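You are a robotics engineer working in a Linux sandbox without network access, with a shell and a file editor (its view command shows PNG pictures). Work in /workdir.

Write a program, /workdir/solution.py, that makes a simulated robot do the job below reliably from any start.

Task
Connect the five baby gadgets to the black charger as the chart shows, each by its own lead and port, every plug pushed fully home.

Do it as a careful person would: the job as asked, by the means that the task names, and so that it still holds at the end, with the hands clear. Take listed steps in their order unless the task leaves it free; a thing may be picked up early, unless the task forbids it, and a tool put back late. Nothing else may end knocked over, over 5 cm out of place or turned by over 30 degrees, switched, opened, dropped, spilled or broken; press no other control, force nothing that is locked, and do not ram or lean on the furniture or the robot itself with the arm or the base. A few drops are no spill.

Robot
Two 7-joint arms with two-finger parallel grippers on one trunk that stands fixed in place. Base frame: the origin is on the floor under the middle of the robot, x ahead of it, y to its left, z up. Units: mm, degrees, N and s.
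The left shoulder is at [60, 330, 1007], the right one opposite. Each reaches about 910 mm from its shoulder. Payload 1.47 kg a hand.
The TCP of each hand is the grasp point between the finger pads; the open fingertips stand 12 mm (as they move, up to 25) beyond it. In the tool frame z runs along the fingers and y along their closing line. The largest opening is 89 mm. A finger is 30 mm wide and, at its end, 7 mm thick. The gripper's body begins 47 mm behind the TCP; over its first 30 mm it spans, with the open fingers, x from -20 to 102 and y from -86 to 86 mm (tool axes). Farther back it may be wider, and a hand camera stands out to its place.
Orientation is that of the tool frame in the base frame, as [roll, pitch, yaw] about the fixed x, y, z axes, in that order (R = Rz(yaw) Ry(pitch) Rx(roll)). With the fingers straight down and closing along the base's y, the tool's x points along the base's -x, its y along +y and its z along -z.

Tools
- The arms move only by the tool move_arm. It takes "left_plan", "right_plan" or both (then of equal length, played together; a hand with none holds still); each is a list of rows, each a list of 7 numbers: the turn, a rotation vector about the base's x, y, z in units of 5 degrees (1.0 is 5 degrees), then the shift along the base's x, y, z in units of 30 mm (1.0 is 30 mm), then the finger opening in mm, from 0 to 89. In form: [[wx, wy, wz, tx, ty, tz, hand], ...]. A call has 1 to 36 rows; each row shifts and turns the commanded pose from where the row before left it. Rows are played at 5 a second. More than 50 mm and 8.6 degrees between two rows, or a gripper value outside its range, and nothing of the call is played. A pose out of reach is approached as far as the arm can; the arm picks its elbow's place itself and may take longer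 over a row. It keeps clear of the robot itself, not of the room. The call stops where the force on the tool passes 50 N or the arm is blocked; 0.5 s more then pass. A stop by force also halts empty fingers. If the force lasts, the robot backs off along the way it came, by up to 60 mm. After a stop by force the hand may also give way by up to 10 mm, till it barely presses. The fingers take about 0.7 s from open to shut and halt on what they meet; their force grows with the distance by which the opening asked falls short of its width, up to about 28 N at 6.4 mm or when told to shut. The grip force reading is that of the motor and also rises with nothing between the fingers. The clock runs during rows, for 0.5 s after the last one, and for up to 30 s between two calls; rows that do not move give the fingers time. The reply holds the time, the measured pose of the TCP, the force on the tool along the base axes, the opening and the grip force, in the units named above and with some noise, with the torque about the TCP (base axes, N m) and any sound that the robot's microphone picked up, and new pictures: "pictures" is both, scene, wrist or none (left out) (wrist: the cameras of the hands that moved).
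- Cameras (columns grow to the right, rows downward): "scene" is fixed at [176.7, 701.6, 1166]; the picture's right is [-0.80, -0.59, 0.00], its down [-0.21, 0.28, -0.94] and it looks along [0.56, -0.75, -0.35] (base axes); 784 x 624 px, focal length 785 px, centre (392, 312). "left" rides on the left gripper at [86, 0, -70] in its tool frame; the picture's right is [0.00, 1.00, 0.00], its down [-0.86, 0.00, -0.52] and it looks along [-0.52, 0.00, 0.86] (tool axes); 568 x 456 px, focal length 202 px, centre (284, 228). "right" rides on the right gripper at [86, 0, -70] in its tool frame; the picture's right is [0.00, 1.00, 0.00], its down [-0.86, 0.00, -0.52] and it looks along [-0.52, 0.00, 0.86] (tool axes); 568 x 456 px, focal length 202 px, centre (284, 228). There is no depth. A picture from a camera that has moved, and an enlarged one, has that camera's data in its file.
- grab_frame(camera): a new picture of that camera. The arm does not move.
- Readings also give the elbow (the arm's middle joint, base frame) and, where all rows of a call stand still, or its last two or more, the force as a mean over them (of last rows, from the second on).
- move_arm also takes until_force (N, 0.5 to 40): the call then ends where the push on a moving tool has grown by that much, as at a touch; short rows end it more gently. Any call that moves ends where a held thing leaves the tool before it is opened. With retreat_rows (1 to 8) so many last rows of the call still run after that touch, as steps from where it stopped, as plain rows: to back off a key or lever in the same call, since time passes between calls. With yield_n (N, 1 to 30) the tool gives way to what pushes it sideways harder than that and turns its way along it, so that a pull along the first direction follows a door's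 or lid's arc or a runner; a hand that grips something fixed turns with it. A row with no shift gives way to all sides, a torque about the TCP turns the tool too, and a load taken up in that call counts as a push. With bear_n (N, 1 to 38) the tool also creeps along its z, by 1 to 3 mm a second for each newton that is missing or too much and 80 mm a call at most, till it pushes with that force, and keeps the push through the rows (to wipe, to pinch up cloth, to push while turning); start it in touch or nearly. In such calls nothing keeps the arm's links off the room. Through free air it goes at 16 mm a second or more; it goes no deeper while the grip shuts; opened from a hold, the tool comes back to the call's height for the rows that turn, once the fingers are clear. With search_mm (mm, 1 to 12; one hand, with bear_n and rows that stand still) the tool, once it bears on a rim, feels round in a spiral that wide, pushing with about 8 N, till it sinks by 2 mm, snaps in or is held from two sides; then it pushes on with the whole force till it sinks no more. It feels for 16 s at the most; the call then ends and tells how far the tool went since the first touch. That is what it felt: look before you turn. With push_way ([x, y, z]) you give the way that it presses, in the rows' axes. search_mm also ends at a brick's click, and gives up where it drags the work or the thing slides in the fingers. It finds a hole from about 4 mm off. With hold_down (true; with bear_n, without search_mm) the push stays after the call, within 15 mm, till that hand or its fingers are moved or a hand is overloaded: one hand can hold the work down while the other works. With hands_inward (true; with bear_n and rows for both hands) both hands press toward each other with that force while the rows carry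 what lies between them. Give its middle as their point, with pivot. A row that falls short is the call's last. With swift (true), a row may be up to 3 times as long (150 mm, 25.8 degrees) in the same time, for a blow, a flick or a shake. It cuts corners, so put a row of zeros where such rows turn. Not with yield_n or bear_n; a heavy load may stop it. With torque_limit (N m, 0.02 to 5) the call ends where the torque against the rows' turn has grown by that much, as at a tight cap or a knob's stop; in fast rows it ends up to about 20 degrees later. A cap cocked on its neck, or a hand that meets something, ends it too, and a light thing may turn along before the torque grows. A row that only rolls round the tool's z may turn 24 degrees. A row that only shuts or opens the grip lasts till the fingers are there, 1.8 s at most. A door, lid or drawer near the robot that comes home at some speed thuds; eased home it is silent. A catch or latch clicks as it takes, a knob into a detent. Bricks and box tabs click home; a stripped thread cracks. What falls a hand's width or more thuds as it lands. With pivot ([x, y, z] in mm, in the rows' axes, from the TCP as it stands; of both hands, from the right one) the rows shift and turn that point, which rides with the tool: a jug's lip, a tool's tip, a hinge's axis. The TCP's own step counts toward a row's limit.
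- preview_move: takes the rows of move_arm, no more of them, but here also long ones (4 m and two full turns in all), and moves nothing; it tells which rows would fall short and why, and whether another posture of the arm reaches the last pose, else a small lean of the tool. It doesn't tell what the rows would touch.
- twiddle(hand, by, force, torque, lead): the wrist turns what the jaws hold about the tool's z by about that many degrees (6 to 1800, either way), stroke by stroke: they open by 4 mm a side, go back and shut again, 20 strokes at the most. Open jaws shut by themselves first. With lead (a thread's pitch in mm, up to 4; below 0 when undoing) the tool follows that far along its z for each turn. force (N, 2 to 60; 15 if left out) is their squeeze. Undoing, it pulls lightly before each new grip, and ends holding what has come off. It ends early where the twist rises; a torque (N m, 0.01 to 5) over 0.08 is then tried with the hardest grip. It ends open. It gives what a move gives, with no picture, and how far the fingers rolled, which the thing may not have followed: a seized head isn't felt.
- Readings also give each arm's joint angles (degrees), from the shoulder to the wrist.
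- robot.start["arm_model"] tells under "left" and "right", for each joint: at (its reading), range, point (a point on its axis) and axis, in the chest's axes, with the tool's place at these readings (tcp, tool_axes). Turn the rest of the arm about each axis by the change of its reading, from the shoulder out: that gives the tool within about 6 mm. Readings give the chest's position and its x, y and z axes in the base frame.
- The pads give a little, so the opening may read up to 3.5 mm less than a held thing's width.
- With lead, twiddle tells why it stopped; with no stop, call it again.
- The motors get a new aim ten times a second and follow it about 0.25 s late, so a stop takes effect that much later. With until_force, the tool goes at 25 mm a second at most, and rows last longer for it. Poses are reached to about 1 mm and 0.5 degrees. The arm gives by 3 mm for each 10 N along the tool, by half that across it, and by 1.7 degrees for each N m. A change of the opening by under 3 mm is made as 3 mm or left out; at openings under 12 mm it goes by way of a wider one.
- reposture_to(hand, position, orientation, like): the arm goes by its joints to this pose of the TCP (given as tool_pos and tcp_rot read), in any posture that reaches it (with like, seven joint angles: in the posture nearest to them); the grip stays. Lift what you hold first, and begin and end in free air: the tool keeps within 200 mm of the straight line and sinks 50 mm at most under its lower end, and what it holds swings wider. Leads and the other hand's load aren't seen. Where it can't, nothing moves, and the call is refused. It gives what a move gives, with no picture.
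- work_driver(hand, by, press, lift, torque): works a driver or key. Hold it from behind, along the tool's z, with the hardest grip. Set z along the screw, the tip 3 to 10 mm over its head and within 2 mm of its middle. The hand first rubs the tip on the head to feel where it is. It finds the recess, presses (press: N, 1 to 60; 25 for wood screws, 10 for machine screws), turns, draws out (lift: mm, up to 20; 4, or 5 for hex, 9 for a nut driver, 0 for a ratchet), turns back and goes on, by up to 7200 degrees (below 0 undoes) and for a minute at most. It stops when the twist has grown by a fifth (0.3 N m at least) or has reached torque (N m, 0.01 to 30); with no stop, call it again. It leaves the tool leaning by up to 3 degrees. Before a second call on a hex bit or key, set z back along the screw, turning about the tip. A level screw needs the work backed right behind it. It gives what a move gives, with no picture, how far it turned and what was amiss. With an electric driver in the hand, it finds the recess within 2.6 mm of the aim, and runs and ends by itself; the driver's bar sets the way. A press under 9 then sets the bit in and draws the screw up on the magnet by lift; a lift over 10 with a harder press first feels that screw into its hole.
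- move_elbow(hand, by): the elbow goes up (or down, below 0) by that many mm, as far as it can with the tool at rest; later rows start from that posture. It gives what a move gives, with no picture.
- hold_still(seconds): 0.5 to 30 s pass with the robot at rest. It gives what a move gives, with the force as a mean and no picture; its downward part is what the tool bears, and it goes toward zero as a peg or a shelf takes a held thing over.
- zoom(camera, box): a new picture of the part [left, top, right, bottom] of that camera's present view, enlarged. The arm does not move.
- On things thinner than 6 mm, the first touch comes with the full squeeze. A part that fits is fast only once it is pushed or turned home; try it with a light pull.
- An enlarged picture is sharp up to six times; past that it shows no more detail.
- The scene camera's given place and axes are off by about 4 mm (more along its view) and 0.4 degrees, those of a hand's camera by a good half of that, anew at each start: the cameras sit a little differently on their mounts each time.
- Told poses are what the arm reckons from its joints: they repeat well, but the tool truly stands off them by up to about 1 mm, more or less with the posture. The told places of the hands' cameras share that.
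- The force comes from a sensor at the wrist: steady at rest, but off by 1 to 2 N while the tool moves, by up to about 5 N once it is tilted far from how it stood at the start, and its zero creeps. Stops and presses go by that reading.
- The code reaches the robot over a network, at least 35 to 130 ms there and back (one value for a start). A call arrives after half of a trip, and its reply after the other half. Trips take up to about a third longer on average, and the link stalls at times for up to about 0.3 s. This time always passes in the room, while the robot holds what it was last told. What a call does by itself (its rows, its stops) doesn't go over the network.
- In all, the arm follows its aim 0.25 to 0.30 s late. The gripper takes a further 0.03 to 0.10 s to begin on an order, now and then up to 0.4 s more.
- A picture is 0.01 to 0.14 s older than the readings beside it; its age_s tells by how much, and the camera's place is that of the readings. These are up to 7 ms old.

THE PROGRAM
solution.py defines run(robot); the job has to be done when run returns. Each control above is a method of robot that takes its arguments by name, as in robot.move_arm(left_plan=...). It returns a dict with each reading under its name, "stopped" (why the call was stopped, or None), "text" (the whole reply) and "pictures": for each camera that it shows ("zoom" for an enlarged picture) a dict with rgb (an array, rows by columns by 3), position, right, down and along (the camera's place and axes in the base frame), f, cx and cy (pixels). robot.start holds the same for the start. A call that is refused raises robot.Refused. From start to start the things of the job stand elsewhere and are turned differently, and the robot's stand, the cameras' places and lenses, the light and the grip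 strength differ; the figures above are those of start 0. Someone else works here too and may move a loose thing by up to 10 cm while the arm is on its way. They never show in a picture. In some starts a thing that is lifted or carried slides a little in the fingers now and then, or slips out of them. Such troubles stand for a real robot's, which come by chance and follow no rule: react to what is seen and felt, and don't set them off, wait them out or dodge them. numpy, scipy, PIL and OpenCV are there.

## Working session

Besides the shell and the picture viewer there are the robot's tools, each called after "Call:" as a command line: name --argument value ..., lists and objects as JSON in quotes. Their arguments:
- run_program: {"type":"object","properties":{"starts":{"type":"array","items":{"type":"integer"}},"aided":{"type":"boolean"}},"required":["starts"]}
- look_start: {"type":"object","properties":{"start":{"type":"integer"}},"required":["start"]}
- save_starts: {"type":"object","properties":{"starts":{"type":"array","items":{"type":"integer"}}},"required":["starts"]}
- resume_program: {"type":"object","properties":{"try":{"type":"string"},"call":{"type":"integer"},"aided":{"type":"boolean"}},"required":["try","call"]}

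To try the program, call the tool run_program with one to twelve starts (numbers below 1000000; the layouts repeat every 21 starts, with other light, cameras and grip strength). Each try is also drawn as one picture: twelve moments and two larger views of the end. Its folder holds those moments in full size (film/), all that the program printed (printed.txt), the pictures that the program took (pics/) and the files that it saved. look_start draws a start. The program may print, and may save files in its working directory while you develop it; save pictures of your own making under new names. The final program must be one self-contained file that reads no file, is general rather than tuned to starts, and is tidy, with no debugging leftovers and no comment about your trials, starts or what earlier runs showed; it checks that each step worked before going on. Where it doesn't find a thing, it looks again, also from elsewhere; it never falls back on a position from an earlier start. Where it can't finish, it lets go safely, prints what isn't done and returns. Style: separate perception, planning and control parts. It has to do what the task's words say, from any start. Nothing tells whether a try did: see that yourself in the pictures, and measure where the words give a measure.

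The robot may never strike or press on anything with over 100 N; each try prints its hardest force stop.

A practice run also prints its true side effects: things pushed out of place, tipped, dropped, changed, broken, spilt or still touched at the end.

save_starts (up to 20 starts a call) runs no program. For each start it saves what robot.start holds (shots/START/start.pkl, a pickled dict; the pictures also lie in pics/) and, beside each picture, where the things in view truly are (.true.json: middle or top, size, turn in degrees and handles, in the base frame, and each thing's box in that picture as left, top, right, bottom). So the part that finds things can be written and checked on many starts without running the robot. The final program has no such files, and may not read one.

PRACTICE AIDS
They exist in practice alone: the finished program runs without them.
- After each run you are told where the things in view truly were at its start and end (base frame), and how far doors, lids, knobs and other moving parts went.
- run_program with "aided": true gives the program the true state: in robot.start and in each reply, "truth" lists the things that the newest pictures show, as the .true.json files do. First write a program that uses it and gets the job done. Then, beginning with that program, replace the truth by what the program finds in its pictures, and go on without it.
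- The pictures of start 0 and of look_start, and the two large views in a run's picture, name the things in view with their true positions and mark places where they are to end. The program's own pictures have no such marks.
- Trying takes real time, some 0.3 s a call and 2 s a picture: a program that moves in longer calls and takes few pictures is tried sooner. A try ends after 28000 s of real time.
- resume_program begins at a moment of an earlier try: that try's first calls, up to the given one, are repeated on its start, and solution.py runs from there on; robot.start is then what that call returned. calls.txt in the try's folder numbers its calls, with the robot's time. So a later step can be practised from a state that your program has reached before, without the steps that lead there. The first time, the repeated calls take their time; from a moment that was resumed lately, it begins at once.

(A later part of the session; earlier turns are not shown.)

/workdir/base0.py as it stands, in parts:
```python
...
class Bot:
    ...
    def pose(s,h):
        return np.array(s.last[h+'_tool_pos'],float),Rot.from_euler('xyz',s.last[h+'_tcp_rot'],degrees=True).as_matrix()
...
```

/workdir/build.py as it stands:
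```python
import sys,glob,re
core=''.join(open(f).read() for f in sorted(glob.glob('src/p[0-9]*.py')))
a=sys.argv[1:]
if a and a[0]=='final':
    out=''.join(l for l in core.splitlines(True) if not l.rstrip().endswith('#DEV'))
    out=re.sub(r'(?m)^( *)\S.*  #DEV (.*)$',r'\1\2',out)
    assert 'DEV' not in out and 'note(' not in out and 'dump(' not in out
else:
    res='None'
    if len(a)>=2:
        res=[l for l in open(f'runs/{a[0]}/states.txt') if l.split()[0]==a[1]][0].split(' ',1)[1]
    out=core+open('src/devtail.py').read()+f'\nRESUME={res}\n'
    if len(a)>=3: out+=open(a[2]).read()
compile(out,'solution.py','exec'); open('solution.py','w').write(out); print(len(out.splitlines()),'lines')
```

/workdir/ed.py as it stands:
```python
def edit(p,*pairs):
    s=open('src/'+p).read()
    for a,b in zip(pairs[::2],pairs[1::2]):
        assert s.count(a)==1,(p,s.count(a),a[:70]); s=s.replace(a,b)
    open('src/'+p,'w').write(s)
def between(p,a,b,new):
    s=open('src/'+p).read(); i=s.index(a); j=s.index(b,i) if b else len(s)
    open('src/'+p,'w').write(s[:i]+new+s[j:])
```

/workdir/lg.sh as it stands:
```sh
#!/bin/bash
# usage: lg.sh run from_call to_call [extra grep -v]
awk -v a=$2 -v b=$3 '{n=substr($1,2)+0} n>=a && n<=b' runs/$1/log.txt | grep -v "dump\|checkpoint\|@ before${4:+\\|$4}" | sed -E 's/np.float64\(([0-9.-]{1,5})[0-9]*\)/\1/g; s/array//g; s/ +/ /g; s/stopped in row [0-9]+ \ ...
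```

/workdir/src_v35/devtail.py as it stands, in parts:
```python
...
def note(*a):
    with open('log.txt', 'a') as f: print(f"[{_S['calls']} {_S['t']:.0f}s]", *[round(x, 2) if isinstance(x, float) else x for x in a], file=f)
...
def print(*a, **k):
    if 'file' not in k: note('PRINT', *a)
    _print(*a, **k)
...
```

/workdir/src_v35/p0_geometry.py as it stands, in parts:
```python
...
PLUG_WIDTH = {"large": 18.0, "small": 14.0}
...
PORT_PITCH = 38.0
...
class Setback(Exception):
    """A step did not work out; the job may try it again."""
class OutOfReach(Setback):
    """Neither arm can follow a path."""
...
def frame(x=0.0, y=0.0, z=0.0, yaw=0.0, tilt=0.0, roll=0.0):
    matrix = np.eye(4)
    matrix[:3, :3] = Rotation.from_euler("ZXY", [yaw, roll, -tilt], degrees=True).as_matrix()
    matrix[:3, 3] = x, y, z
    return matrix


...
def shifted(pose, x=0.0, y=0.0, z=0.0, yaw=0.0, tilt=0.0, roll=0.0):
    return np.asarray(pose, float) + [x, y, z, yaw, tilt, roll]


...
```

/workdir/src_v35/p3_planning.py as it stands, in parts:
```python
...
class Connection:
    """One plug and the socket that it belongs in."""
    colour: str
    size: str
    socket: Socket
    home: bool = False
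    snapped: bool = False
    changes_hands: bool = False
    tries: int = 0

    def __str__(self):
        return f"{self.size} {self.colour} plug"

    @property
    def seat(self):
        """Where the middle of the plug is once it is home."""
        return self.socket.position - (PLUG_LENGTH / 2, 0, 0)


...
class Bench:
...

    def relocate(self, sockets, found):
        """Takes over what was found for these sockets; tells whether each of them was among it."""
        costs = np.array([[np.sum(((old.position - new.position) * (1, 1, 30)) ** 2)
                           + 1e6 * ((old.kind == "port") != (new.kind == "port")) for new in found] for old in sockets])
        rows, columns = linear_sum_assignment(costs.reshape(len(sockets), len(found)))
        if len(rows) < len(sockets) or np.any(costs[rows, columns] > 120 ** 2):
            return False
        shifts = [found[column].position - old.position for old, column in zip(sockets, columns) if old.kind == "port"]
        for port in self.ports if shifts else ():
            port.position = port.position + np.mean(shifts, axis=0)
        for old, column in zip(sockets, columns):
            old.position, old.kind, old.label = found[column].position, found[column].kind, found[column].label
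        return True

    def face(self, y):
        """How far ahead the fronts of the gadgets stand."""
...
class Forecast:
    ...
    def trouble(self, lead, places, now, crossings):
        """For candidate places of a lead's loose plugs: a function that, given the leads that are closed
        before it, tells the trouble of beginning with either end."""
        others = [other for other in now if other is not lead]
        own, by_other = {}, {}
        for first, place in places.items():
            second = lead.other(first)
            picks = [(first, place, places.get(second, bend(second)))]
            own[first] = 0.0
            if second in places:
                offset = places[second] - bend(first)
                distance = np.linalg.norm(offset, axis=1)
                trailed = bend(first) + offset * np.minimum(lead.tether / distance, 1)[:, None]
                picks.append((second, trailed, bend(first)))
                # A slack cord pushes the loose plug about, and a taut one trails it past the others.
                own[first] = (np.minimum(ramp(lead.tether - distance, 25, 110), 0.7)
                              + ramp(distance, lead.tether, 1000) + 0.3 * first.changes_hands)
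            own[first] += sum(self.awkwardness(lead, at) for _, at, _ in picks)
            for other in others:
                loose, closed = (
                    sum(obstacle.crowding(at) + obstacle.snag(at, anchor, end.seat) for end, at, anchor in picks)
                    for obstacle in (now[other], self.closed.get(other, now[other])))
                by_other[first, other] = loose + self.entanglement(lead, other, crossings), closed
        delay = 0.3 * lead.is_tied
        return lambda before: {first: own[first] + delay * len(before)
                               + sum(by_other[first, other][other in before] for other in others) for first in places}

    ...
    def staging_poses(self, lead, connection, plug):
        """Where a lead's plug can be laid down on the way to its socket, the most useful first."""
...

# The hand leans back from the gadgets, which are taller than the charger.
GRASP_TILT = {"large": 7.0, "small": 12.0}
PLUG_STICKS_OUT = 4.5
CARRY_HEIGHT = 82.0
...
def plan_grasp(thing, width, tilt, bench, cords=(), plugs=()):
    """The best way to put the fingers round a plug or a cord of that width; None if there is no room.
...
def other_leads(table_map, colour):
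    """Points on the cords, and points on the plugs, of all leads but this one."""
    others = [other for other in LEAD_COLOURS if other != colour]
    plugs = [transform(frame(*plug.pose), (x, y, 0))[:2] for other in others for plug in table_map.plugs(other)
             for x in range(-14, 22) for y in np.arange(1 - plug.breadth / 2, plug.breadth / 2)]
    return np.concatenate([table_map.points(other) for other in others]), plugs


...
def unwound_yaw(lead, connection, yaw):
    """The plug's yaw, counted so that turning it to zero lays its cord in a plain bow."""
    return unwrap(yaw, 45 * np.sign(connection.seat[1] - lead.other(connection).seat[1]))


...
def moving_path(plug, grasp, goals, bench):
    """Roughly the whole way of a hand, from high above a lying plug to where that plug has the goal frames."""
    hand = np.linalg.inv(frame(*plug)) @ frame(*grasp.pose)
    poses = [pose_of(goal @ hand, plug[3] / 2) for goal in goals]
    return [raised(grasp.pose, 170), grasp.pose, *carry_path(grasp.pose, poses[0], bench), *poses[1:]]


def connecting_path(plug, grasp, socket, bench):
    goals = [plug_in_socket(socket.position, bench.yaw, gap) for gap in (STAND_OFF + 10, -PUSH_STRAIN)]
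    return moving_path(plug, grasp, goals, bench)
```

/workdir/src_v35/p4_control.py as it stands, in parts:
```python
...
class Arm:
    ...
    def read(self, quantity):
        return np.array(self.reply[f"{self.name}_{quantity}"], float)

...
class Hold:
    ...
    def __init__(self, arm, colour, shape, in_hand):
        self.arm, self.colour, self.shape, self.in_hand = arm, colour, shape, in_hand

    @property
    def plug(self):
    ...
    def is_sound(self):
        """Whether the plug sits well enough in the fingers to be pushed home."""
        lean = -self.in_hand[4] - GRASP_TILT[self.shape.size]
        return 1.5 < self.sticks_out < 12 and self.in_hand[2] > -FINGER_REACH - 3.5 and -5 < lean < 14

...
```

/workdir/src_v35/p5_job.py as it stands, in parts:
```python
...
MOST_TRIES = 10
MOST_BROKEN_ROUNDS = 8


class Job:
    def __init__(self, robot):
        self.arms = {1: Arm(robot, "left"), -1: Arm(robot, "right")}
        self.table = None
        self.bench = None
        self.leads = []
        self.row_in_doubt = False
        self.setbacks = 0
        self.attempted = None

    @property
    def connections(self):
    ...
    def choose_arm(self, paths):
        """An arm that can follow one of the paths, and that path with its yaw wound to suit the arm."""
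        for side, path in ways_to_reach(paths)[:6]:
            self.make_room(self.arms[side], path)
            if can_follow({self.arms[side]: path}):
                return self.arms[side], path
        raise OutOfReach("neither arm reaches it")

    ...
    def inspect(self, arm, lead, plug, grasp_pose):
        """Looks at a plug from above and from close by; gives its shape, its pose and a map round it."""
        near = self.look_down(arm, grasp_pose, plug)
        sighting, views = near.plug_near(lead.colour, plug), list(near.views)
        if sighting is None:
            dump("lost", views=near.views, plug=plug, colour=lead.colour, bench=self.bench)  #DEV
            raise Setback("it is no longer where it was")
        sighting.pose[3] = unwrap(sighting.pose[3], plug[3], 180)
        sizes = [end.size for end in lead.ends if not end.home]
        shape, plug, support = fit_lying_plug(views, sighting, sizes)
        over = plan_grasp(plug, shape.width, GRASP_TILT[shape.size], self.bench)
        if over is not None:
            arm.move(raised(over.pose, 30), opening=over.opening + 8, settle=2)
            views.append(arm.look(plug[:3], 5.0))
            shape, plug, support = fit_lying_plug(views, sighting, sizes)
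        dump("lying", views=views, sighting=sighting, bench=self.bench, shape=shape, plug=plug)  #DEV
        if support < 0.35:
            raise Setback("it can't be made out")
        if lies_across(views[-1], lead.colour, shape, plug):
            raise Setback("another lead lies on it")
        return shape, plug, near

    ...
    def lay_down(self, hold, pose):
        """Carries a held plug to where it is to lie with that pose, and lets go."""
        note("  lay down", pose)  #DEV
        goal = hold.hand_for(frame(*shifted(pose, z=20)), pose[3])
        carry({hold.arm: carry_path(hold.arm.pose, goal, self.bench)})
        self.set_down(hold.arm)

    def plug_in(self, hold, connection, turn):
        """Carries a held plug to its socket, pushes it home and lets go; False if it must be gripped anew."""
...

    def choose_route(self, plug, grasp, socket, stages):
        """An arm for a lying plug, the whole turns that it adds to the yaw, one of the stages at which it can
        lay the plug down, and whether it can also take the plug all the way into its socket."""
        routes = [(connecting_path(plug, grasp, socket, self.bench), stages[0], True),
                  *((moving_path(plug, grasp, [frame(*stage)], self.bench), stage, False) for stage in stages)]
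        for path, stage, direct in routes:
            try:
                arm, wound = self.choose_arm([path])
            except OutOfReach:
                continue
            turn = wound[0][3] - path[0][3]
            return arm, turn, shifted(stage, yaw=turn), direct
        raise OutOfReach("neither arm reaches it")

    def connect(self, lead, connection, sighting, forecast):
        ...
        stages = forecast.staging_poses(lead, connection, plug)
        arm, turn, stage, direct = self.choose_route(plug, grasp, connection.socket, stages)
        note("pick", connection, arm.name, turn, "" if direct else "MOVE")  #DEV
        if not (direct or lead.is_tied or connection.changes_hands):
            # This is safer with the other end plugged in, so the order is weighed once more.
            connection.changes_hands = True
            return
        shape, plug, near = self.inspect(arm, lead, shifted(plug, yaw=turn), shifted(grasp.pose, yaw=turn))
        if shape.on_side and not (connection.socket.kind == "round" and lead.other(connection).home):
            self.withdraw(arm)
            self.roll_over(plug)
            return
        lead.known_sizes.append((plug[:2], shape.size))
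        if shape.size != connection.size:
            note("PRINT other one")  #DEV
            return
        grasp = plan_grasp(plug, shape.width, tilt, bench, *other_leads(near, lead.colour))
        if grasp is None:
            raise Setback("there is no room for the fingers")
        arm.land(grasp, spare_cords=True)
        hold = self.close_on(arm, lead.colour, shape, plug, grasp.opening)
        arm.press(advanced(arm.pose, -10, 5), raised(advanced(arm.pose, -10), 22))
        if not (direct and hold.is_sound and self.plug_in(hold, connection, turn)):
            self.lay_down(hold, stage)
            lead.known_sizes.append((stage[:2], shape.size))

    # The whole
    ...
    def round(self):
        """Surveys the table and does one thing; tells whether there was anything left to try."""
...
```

```bash
cd /workdir && cat > x7.py <<'EOF'
import glob
n=0
for f in sorted(glob.glob('runs/*/states.txt')):
    ls=open(f).read().splitlines()
    if not ls: continue
    s=eval(ls[-1].split(' ',1)[1]); ys=[p[1] for p,k in s['sockets']]; n+=1
    if ys!=sorted(ys,reverse=True): print('ORDER',f,[round(y) for y in ys])
    m={l[0]:[e[1] for e in l[2]] for l in s['leads']}
    if m!={'yellow':[2,1],'blue':[3,0],'green':[4,8],'red':[5,7],'purple':[6,9]}: print('MAP',f,m)
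print(n)
EOF
python x7.py; grep -n "GRASP_TILT =" src_v*/p3*.py; cat > e.py <<'EOF'
from ed import *
between('p3_planning.py','    def relocate(','        for port in self.ports if shifts','''    def relocate(self, sockets, found):
        """Takes over what was found for these sockets; tells whether each of them was among it."""
        def mismatch(old, new):
            x, y, z = new.position - old.position
            return x ** 2 + y ** 2 + 1e6 * (abs(z) > 4 or (old.kind == "port") != (new.kind == "port"))

        costs = np.array([[mismatch(old, new) for new in found] for old in sockets])
        rows, columns = linear_sum_assignment(costs.reshape(len(sockets), len(found)))
        if len(rows) < len(sockets) or np.any(costs[rows, columns] > 120 ** 2):
            return False
        shifts = [found[column].position - old.position for old, column in zip(sockets, columns) if old.kind == "port"]
        # The ports move as one; if they seem not to, one has been taken for another.
        if shifts and np.ptp(shifts, axis=0)[1] > PORT_PITCH / 2:
            return False
''')
edit('p3_planning.py',
'''    changes_hands: bool = False
    tries: int = 0
''','''    tries: int = 0
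    detours: int = 0
''',
'0.3 * first.changes_hands','0.3 * (first.detours > 0)',
'''    """One plug and the socket that it belongs in."""''','''    """One plug and the socket that it belongs in; a detour is a try at which no one arm could take it there."""''',
'''# The hand leans back from the gadgets, which are taller than the charger.
GRASP_TILT = {"large": 7.0, "small": 12.0}
''','''# The hand leans back from the gadgets, which are taller than the charger. More tilt reaches farther but grips less.
GRASP_TILTS = {"large": (7.0, 12.0), "small": (12.0,)}
UTMOST_TILT = 17.0
''')
edit('p4_control.py',
'''        self.arm, self.colour, self.shape, self.in_hand = arm, colour, shape, in_hand
''','''        self.arm, self.colour, self.shape, self.in_hand = arm, colour, shape, in_hand
        self.tilt = arm.pose[4]
''',
'GRASP_TILT[self.shape.size]','self.tilt')
between('p5_job.py','    def choose_route(','        if shape.on_side and not','''    def choose_route(self, plug, connection, stages):
        """How a lying plug is best taken to its socket, or else to one of the stages on the way there."""
        tilts = GRASP_TILTS[connection.size] + (UTMOST_TILT,) * (connection.detours > 1)
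        grasps = [plan_grasp(plug, PLUG_WIDTH[connection.size], tilt, self.bench) for tilt in tilts]
        grasps = [grasp for grasp in grasps if grasp]
        if not grasps:
            raise Setback("there is no room for the fingers")
        ways = [(connecting_path(plug, grasp, connection.socket, self.bench), stages[0], True) for grasp in grasps]
        ways += [(moving_path(plug, grasps[0], [frame(*stage)], self.bench), stage, False) for stage in stages]
        for path, stage, direct in ways:
            try:
                arm, wound = self.choose_arm([path])
            except OutOfReach:
                continue
            turn = wound[1][3] - path[1][3]
            return Route(arm, turn, wound[1], shifted(stage, yaw=turn), direct)
        raise OutOfReach("neither arm reaches it")

    def connect(self, lead, connection, sighting, forecast):
        """One try at a plug: it ends at home, or lying on the table for the next try."""
        plug = np.array([*sighting.pose[:3], unwound_yaw(lead, connection, sighting.pose[3]), 0, 0])
        route = self.choose_route(plug, connection, forecast.staging_poses(lead, connection, plug))
        arm = route.arm
        note("pick", connection, arm.name, route.turn, "" if route.direct else "MOVE", "tilt", route.grasp_pose[4])  #DEV
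        connection.detours += not route.direct
        if not (route.direct or lead.is_tied) and connection.detours == 1:
            # Changing hands is safer with the other end plugged in, so the order is weighed once more.
            return
        shape, plug, near = self.inspect(arm, lead, shifted(plug, yaw=route.turn), route.grasp_pose)
''')
edit('p5_job.py',
'''        grasp = plan_grasp(plug, shape.width, tilt, bench, *other_leads(near, lead.colour))
''','''        grasp = plan_grasp(plug, shape.width, route.grasp_pose[4], self.bench, *other_leads(near, lead.colour))
''',
'''        if not (direct and hold.is_sound and self.plug_in(hold, connection, turn)):
            self.lay_down(hold, stage)
            lead.known_sizes.append((stage[:2], shape.size))
''','''        if not (route.direct and hold.is_sound and self.plug_in(hold, connection, route.turn)):
            self.lay_down(hold, route.stage)
            lead.known_sizes.append((route.stage[:2], shape.size))
''',
'plan_grasp(plug, shape.width, GRASP_TILT[shape.size], self.bench)','plan_grasp(plug, shape.width, grasp_pose[4], self.bench)',
'''MOST_BROKEN_ROUNDS = 8

''','''MOST_BROKEN_ROUNDS = 8


@dataclass
class Route:
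    """The arm for a plug, the whole turns that it adds to each yaw, about where it takes hold, where it can
    lay the plug down, and whether it can also take the plug all the way into its socket."""
    arm: Arm
    turn: float
    grasp_pose: np.ndarray
    stage: np.ndarray
    direct: bool

''')
EOF
python e.py && grep -n "GRASP_TILT\b" src/*.py; cat runs/030_start295/states.txt | cut -c1-5 | tr '\n' ' '; echo; cat runs/030_start217/states.txt | cut -c1-5 | tr '\n' ' '; cat ev.py
```

```text
src_v2/p3_planning.py:212:GRASP_TILT = {"large": 4.0, "small": 12.0}
src_v3/p3_planning.py:363:GRASP_TILT = {"large": 4.0, "small": 12.0}
src_v31/p3_planning.py:367:GRASP_TILT = {"large": 4.0, "small": 12.0}
src_v32/p3_planning.py:451:GRASP_TILT = {"large": 7.0, "small": 12.0}
src_v33/p3_planning.py:451:GRASP_TILT = {"large": 7.0, "small": 12.0}
src_v34/p3_planning.py:468:GRASP_TILT = {"large": 7.0, "small": 12.0}
src_v35/p3_planning.py:478:GRASP_TILT = {"large": 7.0, "small": 12.0}
51 {' 89 {' 126 { 164 { 203 { 241 { 279 { 318 { 344 { 383 { 420 { 458 { 496 { 527 { 558 { 589 { 620 { 651 { 682 { 713 { 744 { 775 { 806 { 
51 {' 88 {' 128 { 166 { 196 { 235 { 275 { 314 { 352 { 391 { 403 { 439 { 470 { 512 { import re,sys,glob
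short={'the fingers came down on something':'ONTOP','the fingers were held up beside it':'HELDUP','another lead lies on it':'COVERED','it has shifted in the fingers':'SHIFTED','it did not go into its socket':'NOTIN','neither arm reaches':'REACH','the fingers are not closed on the plug alone':'WIDTH','its lead caught on something':'CAUGHT','it slipped out of the fingers':'SLIP','it is no longer where it was':'GONE','the fingers are not closed on the cord alone':'CORDW','its socket is not where it was':'SOCKET'}
for run in sorted(glob.glob(f'runs/{sys.argv[1]}*')):
    out=[];t=0
    for l in open(run+'/log.txt'):
        m=re.match(r'\[(\d+) (\d+)s\] (.*)',l)
        if not m: out.append('TB'); break
        n,t,x=m.groups()
        if x.startswith('pick '):
            w=x.split(); out.append(f"| {n}:{w[1][0].upper()}{w[2][0]}{'m' if 'MOVE' in x else ''}")
        elif x.startswith('PRINT'):
            y=x.split(': ',1)[-1]; out.append(short.get(y,'SHORT' if 'did not get' in y else y[:30]))
        elif x.strip().startswith('push') and ' True ' in x: out.append('ok')
        elif x.strip().startswith('drag '): out.append('drag')
        elif x.strip().startswith('carry stopped'): out.append('c!')
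        elif x.strip().startswith('regrip'): out.append('rg')
        elif x.strip().startswith('lay down'): out.append('LAY')
        elif x.strip().startswith('again'): out.append('AGAIN')
        elif x.strip().startswith('feel'): out.append('f')
        elif x.strip().startswith('roll '): out.append('ROLL')
        elif x.startswith('DONE'): out.append(x)
    print(run[5:],t+'s',*out)Traceback (most recent call last):
  File "/workdir/x7.py", line 8, in <module>
    m={l[0]:[e[1] for e in l[2]] for l in s['leads']}
                                          ~^^^^^^^^^
KeyError: 'leads'
```

```bash
cd /workdir && sed -i "s/^    s=eval(ls\[-1\].split(' ',1)\[1\]); /    s=eval(ls[-1].split(' ',1)[1])\n    if 'leads' not in s: continue\n    /" x7.py && python x7.py; python build.py 030_start295 496
```

```text
2274 lines
Traceback (most recent call last):
  File "/workdir/x7.py", line 6, in <module>
    s=eval(ls[-1].split(' ',1)[1])
  File "<string>", line 1, in <module>
NameError: name 'np' is not defined. Did you mean: 'n'?
```

Call:
resume_program --try "030_start295" --call 496

```text
start 295: the program ran to its end; ended at 700 s after 48 calls; force stops 0; side effects: none; picture: runs/031_start295/film.png
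truly, at the start (base frame, mm): yellow lead middle [666.0, 238.0, 743.0]; large yellow plug middle [684.0, 91.0, 746.0], turned -173.0 degrees; small yellow plug middle [648.0, 383.0, 746.0], turned 7.0 degrees; blue lead middle [618.0, 68.0, 743.0]; large blue plug middle [646.0, -142.0, 746.0], turned -174.0 degrees; small blue plug middle [595.0, 278.0, 746.0], turned 0.0 degrees; green lead middle [613.0, 46.0, 744.0]; large green plug middle [632.0, 257.0, 746.0], turned -1.0 degrees; small green plug middle [592.0, -165.0, 746.0], turned 175.0 degrees; red lead middle [629.0, -106.0, 744.0]; large red plug middle [684.0, 28.0, 746.0], turned -33.0 degrees; small red plug middle [612.0, -251.0, 746.0], turned 179.0 degrees; purple lead middle [577.0, -116.0, 743.0]; large purple plug middle [577.0, 106.0, 746.0], turned 0.0 degrees; small purple plug middle [575.0, -337.0, 746.0], turned 180.0 degrees; stroller fan middle [744.0, -196.0, 820.0], turned -87.0 degrees
truly, at the end (base frame, mm): yellow lead middle [646.0, 202.0, 767.0]; large yellow plug middle [724.0, 151.0, 777.0], turned -90.0 degrees; small yellow plug middle [723.0, 245.0, 777.0], turned -90.0 degrees; blue lead middle [631.0, 234.0, 757.0]; large blue plug middle [724.0, 113.0, 777.0], turned -90.0 degrees; small blue plug middle [725.0, 359.0, 777.0], turned -90.0 degrees; green lead middle [637.0, -60.0, 757.0]; large green plug middle [724.0, 75.0, 778.0], turned -90.0 degrees; small green plug middle [723.0, -196.0, 777.0], turned -90.0 degrees; red lead middle [649.0, -25.0, 765.0]; large red plug middle [724.0, 37.0, 777.0], turned -90.0 degrees; small red plug middle [725.0, -84.0, 778.0], turned -90.0 degrees; purple lead middle [642.0, -158.0, 764.0]; large purple plug middle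 [724.0, -1.0, 778.0], turned -90.0 degrees; small purple plug middle [723.0, -317.0, 777.0], turned -90.0 degrees; stroller fan middle [777.0, -196.0, 820.0], turned -90.0 degrees
All ten plugs are home.
```

```bash
cd /workdir && sed -i '1s/.*/import glob,numpy as np/' x7.py && python x7.py; ./lg.sh 031_start295 0 100 | cut -c1-250; cat > /tmp/ex.py <<'EOF'
GRASP_TILTS = {"large": (17.0,), "small": (17.0,)}
EOF
python build.py 030_start217 391 /tmp/ex.py
```

```text
ORDER runs/030_start347/states.txt [363, 250, 155, 118, 80, 5, 42, -84, -193, -304]
78
[5 654s] survey lp[578, 43, 90]17
[5 654s] order [0.] p:l0.0
[5 654s] options
[7 656s] preview left hand would fall short: row 11 (row 11: the arm is stretched; short by 6.0 mm and 0.0 degrees; no clear posture reaches the last pose from here; it does with the tool turned by [-11.0, -11.0, -1.0] degrees abo
[9 658s] preview right hand would fall short: row 13, 14, 15 (row 13: joint 7 at its end (1 is at the shoulder); short by 6.0 mm and 4.0 degrees; no clear posture reaches the last pose from here; it does with the tool turned by [1
[10 658s] preview right hand would fall short: row 2, 3, 4, 5, 6, 7, 11 (row 2: joint 7 at its end (1 is at the shoulder); short by 29.0 mm and 8.0 degrees; no clear posture reaches the last pose from here; it does with the tool t
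[11 658s] pick large purple plug left 0.0 tilt 12.0
[13 662s] fits 0.89 l0 [576.9, 49.2, 746.2, 89.6, -0.4, 0.7] 0.45 l1 [579.4, 44.9, 748.9, 89.4, -0.2, 2.0]
[15 664s] fits 0.76 l0 [577.3, 49.2, 745.8, 89.4, 0.4, 0.0] 0.43 l1 [574.5, 45.0, 749.0, 92.0, -0.4, 4.8]
[18 669s] touch True 1.05 0.5 [0.1 0.8 0. ] ([577.2, 38.9, 767.3, 89.4, 12. , 0. ]), opening=30.0, cost=0.0, over_cord=np.False_)
[21 671s] held 18.0 was [6.3 0. -25.1 0. -11.4 0. ] is [6.4 -0. -24.9 0. -11.1 -0.1] 0.99
[27 682s] held 18.0 was [6.4 -0. -24.9 0. -11.1 -0. ] is [6.4 -0. -24.9 0. -11.6 -0.1] 0.96
[27 682s] socket 1 [-0. 0.4 1.5] 0.92
[29 685s] aim 7.58 [0.3 -0. -0.5 -0.2 0.1 0.2]
[32 688s] adv 1.5 4.4/0/0,-0 6.9/-1/-1,-2 7.4/5/2,3
[33 688s] adv 12 9.1/7/3,3
[37 692s] adv 32.0 10.6/10/3,4 10.8/11/2,4 11.9/13/2,3 14.6/12/2,2*
[40 694s] push True 16.1/12/1,2* 16.2/16/2,3* e16.2/3/1,2 18.0
[48 700s] survey
[48 700s] PRINT All ten plugs are home.
2275 lines
```

Call:
resume_program --try "030_start217" --call 391

```text
start 217: the program ran to its end; ended at 562 s after 81 calls; force stops 0; side effects: none; picture: runs/032_start217/film.png
truly, at the start (base frame, mm): yellow lead middle [665.0, 198.0, 743.0]; large yellow plug middle [679.0, 51.0, 746.0], turned -175.0 degrees; small yellow plug middle [652.0, 343.0, 746.0], turned 5.0 degrees; blue lead middle [643.0, 63.0, 743.0]; large blue plug middle [660.0, -149.0, 746.0], turned -175.0 degrees; small blue plug middle [627.0, 275.0, 746.0], turned 5.0 degrees; green lead middle [589.0, -50.0, 743.0]; large green plug middle [564.0, 161.0, 746.0], turned 7.0 degrees; small green plug middle [613.0, -260.0, 746.0], turned -173.0 degrees; red lead middle [684.0, -192.0, 743.0]; large red plug middle [687.0, -44.0, 746.0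], turned -1.0 degrees; small red plug middle [681.0, -340.0, 746.0], turned 179.0 degrees; purple lead middle [593.0, -193.0, 743.0]; large purple plug middle [560.0, 27.0, 746.0], turned 9.0 degrees; small purple plug middle [626.0, -412.0, 746.0], turned -171.0 degrees
truly, at the end (base frame, mm): yellow lead middle [645.0, 150.0, 768.0]; large yellow plug middle [724.0, 102.0, 777.0], turned -90.0 degrees; small yellow plug middle [723.0, 193.0, 777.0], turned -90.0 degrees; blue lead middle [634.0, 194.0, 757.0]; large blue plug middle [724.0, 64.0, 777.0], turned -90.0 degrees; small blue plug middle [725.0, 323.0, 777.0], turned -90.0 degrees; green lead middle [637.0, -108.0, 757.0]; large green plug middle [724.0, 26.0, 777.0], turned -90.0 degrees; small green plug middle [723.0, -243.0, 777.0], turned -90.0 degrees; red lead middle [650.0, -79.0, 763.0]; large red plug middle [724.0, -12.0, 777.0], turned -90.0 degrees; small red plug middle [725.0, -142.0, 777.0], turned -90.0 degrees; purple lead middle [639.0, -202.0, 760.0]; large purple plug middle [724.0, -50.0, 777.0], turned -89.0 degrees; small purple plug middle [723.0, -356.0, 777.0], turned -90.0 degrees; stroller fan middle [777.0, -243.0, 820.0], turned -90.0 degrees
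All ten plugs are home.
```

```bash
cd /workdir && ./lg.sh 032_start217 0 100 "fits\|touch\|order\|options" | cut -c1-170; rm -rf src_v36 && cp -r src src_v36 && python build.py; python -c "print([(s,s%21) for s in (349,350,352,353,356,346,348,354,355,358,364,368)])"
```

```text
[5 476s] survey lp[561, 24, 97]19 sp[627, -413, -82]14
[7 479s] pick large purple plug left 0.0 tilt 17.0
[17 492s] held 17.9 was [4.1 0. -25.6 -0. -18.2 0. ] is [4.3 0. -25.3 0. -18.1 -0.1] 0.99
[23 504s] held 17.9 was [4.3 0. -25.3 0. -18.1 -0. ] is [4.4 -0. -25.3 -0. -18.2 0.1] 0.98
[23 504s] socket 1 [0. -0.2 1.6] 0.99
[25 507s] aim 5.54 [-0.4 -0.2 -0.3 -0. -0.2 0.2]
[28 509s] adv 1.5 2.4/-0/-0,0 4.6/-0/0,0 5.8/3/1,0
[30 511s] adv 12 6.6/6/2,2 7.2/10/2,2
[35 515s] adv 32.0 7.6/13/4,3 8.8/16/4,3 9.6/18/5,3 10.2/20/4,3 14.1/15/2,1*
[37 517s] push True 14.1/17/2,2* e14.2/2/0,1 17.9
[45 523s] survey sp[628, -415, -80]14
[46 523s] pick small purple plug right 0.0 tilt 17.0
[56 536s] held 14.0 was [5.7 -0. -25.3 0. -18.1 0. ] is [5.7 -0. -25.3 0. -18.3 -0. ] 0.99
[62 546s] held 14.0 was [5.7 -0. -25.3 0. -18.3 -0. ] is [5.8 0. -25.3 0. -18.5 -0. ] 1.0
[62 546s] socket 1 [-0. 0.2 0.5] 0.91
[64 549s] aim 5.99 [0.4 0.4 0.3 -0.2 -0.1 -0.2]
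[67 551s] adv 1.5 2.8/-0/0,0 4.8/1/0,0 6.6/4/0,1
[69 553s] adv 12 7.6/7/0,2 8.8/10/0,3
[70 554s] adv 32.0 11.1/8/-0,2*
[73 556s] push True 11.9/9/-0,2* 12.0/14/-0,4* e12.1/1/0,0 14.0
[81 562s] survey
[81 562s] PRINT All ten plugs are home.
2273 lines
[(349, 13), (350, 14), (352, 16), (353, 17), (356, 20), (346, 10), (348, 12), (354, 18), (355, 19), (358, 1), (364, 7), (368, 11)]
```

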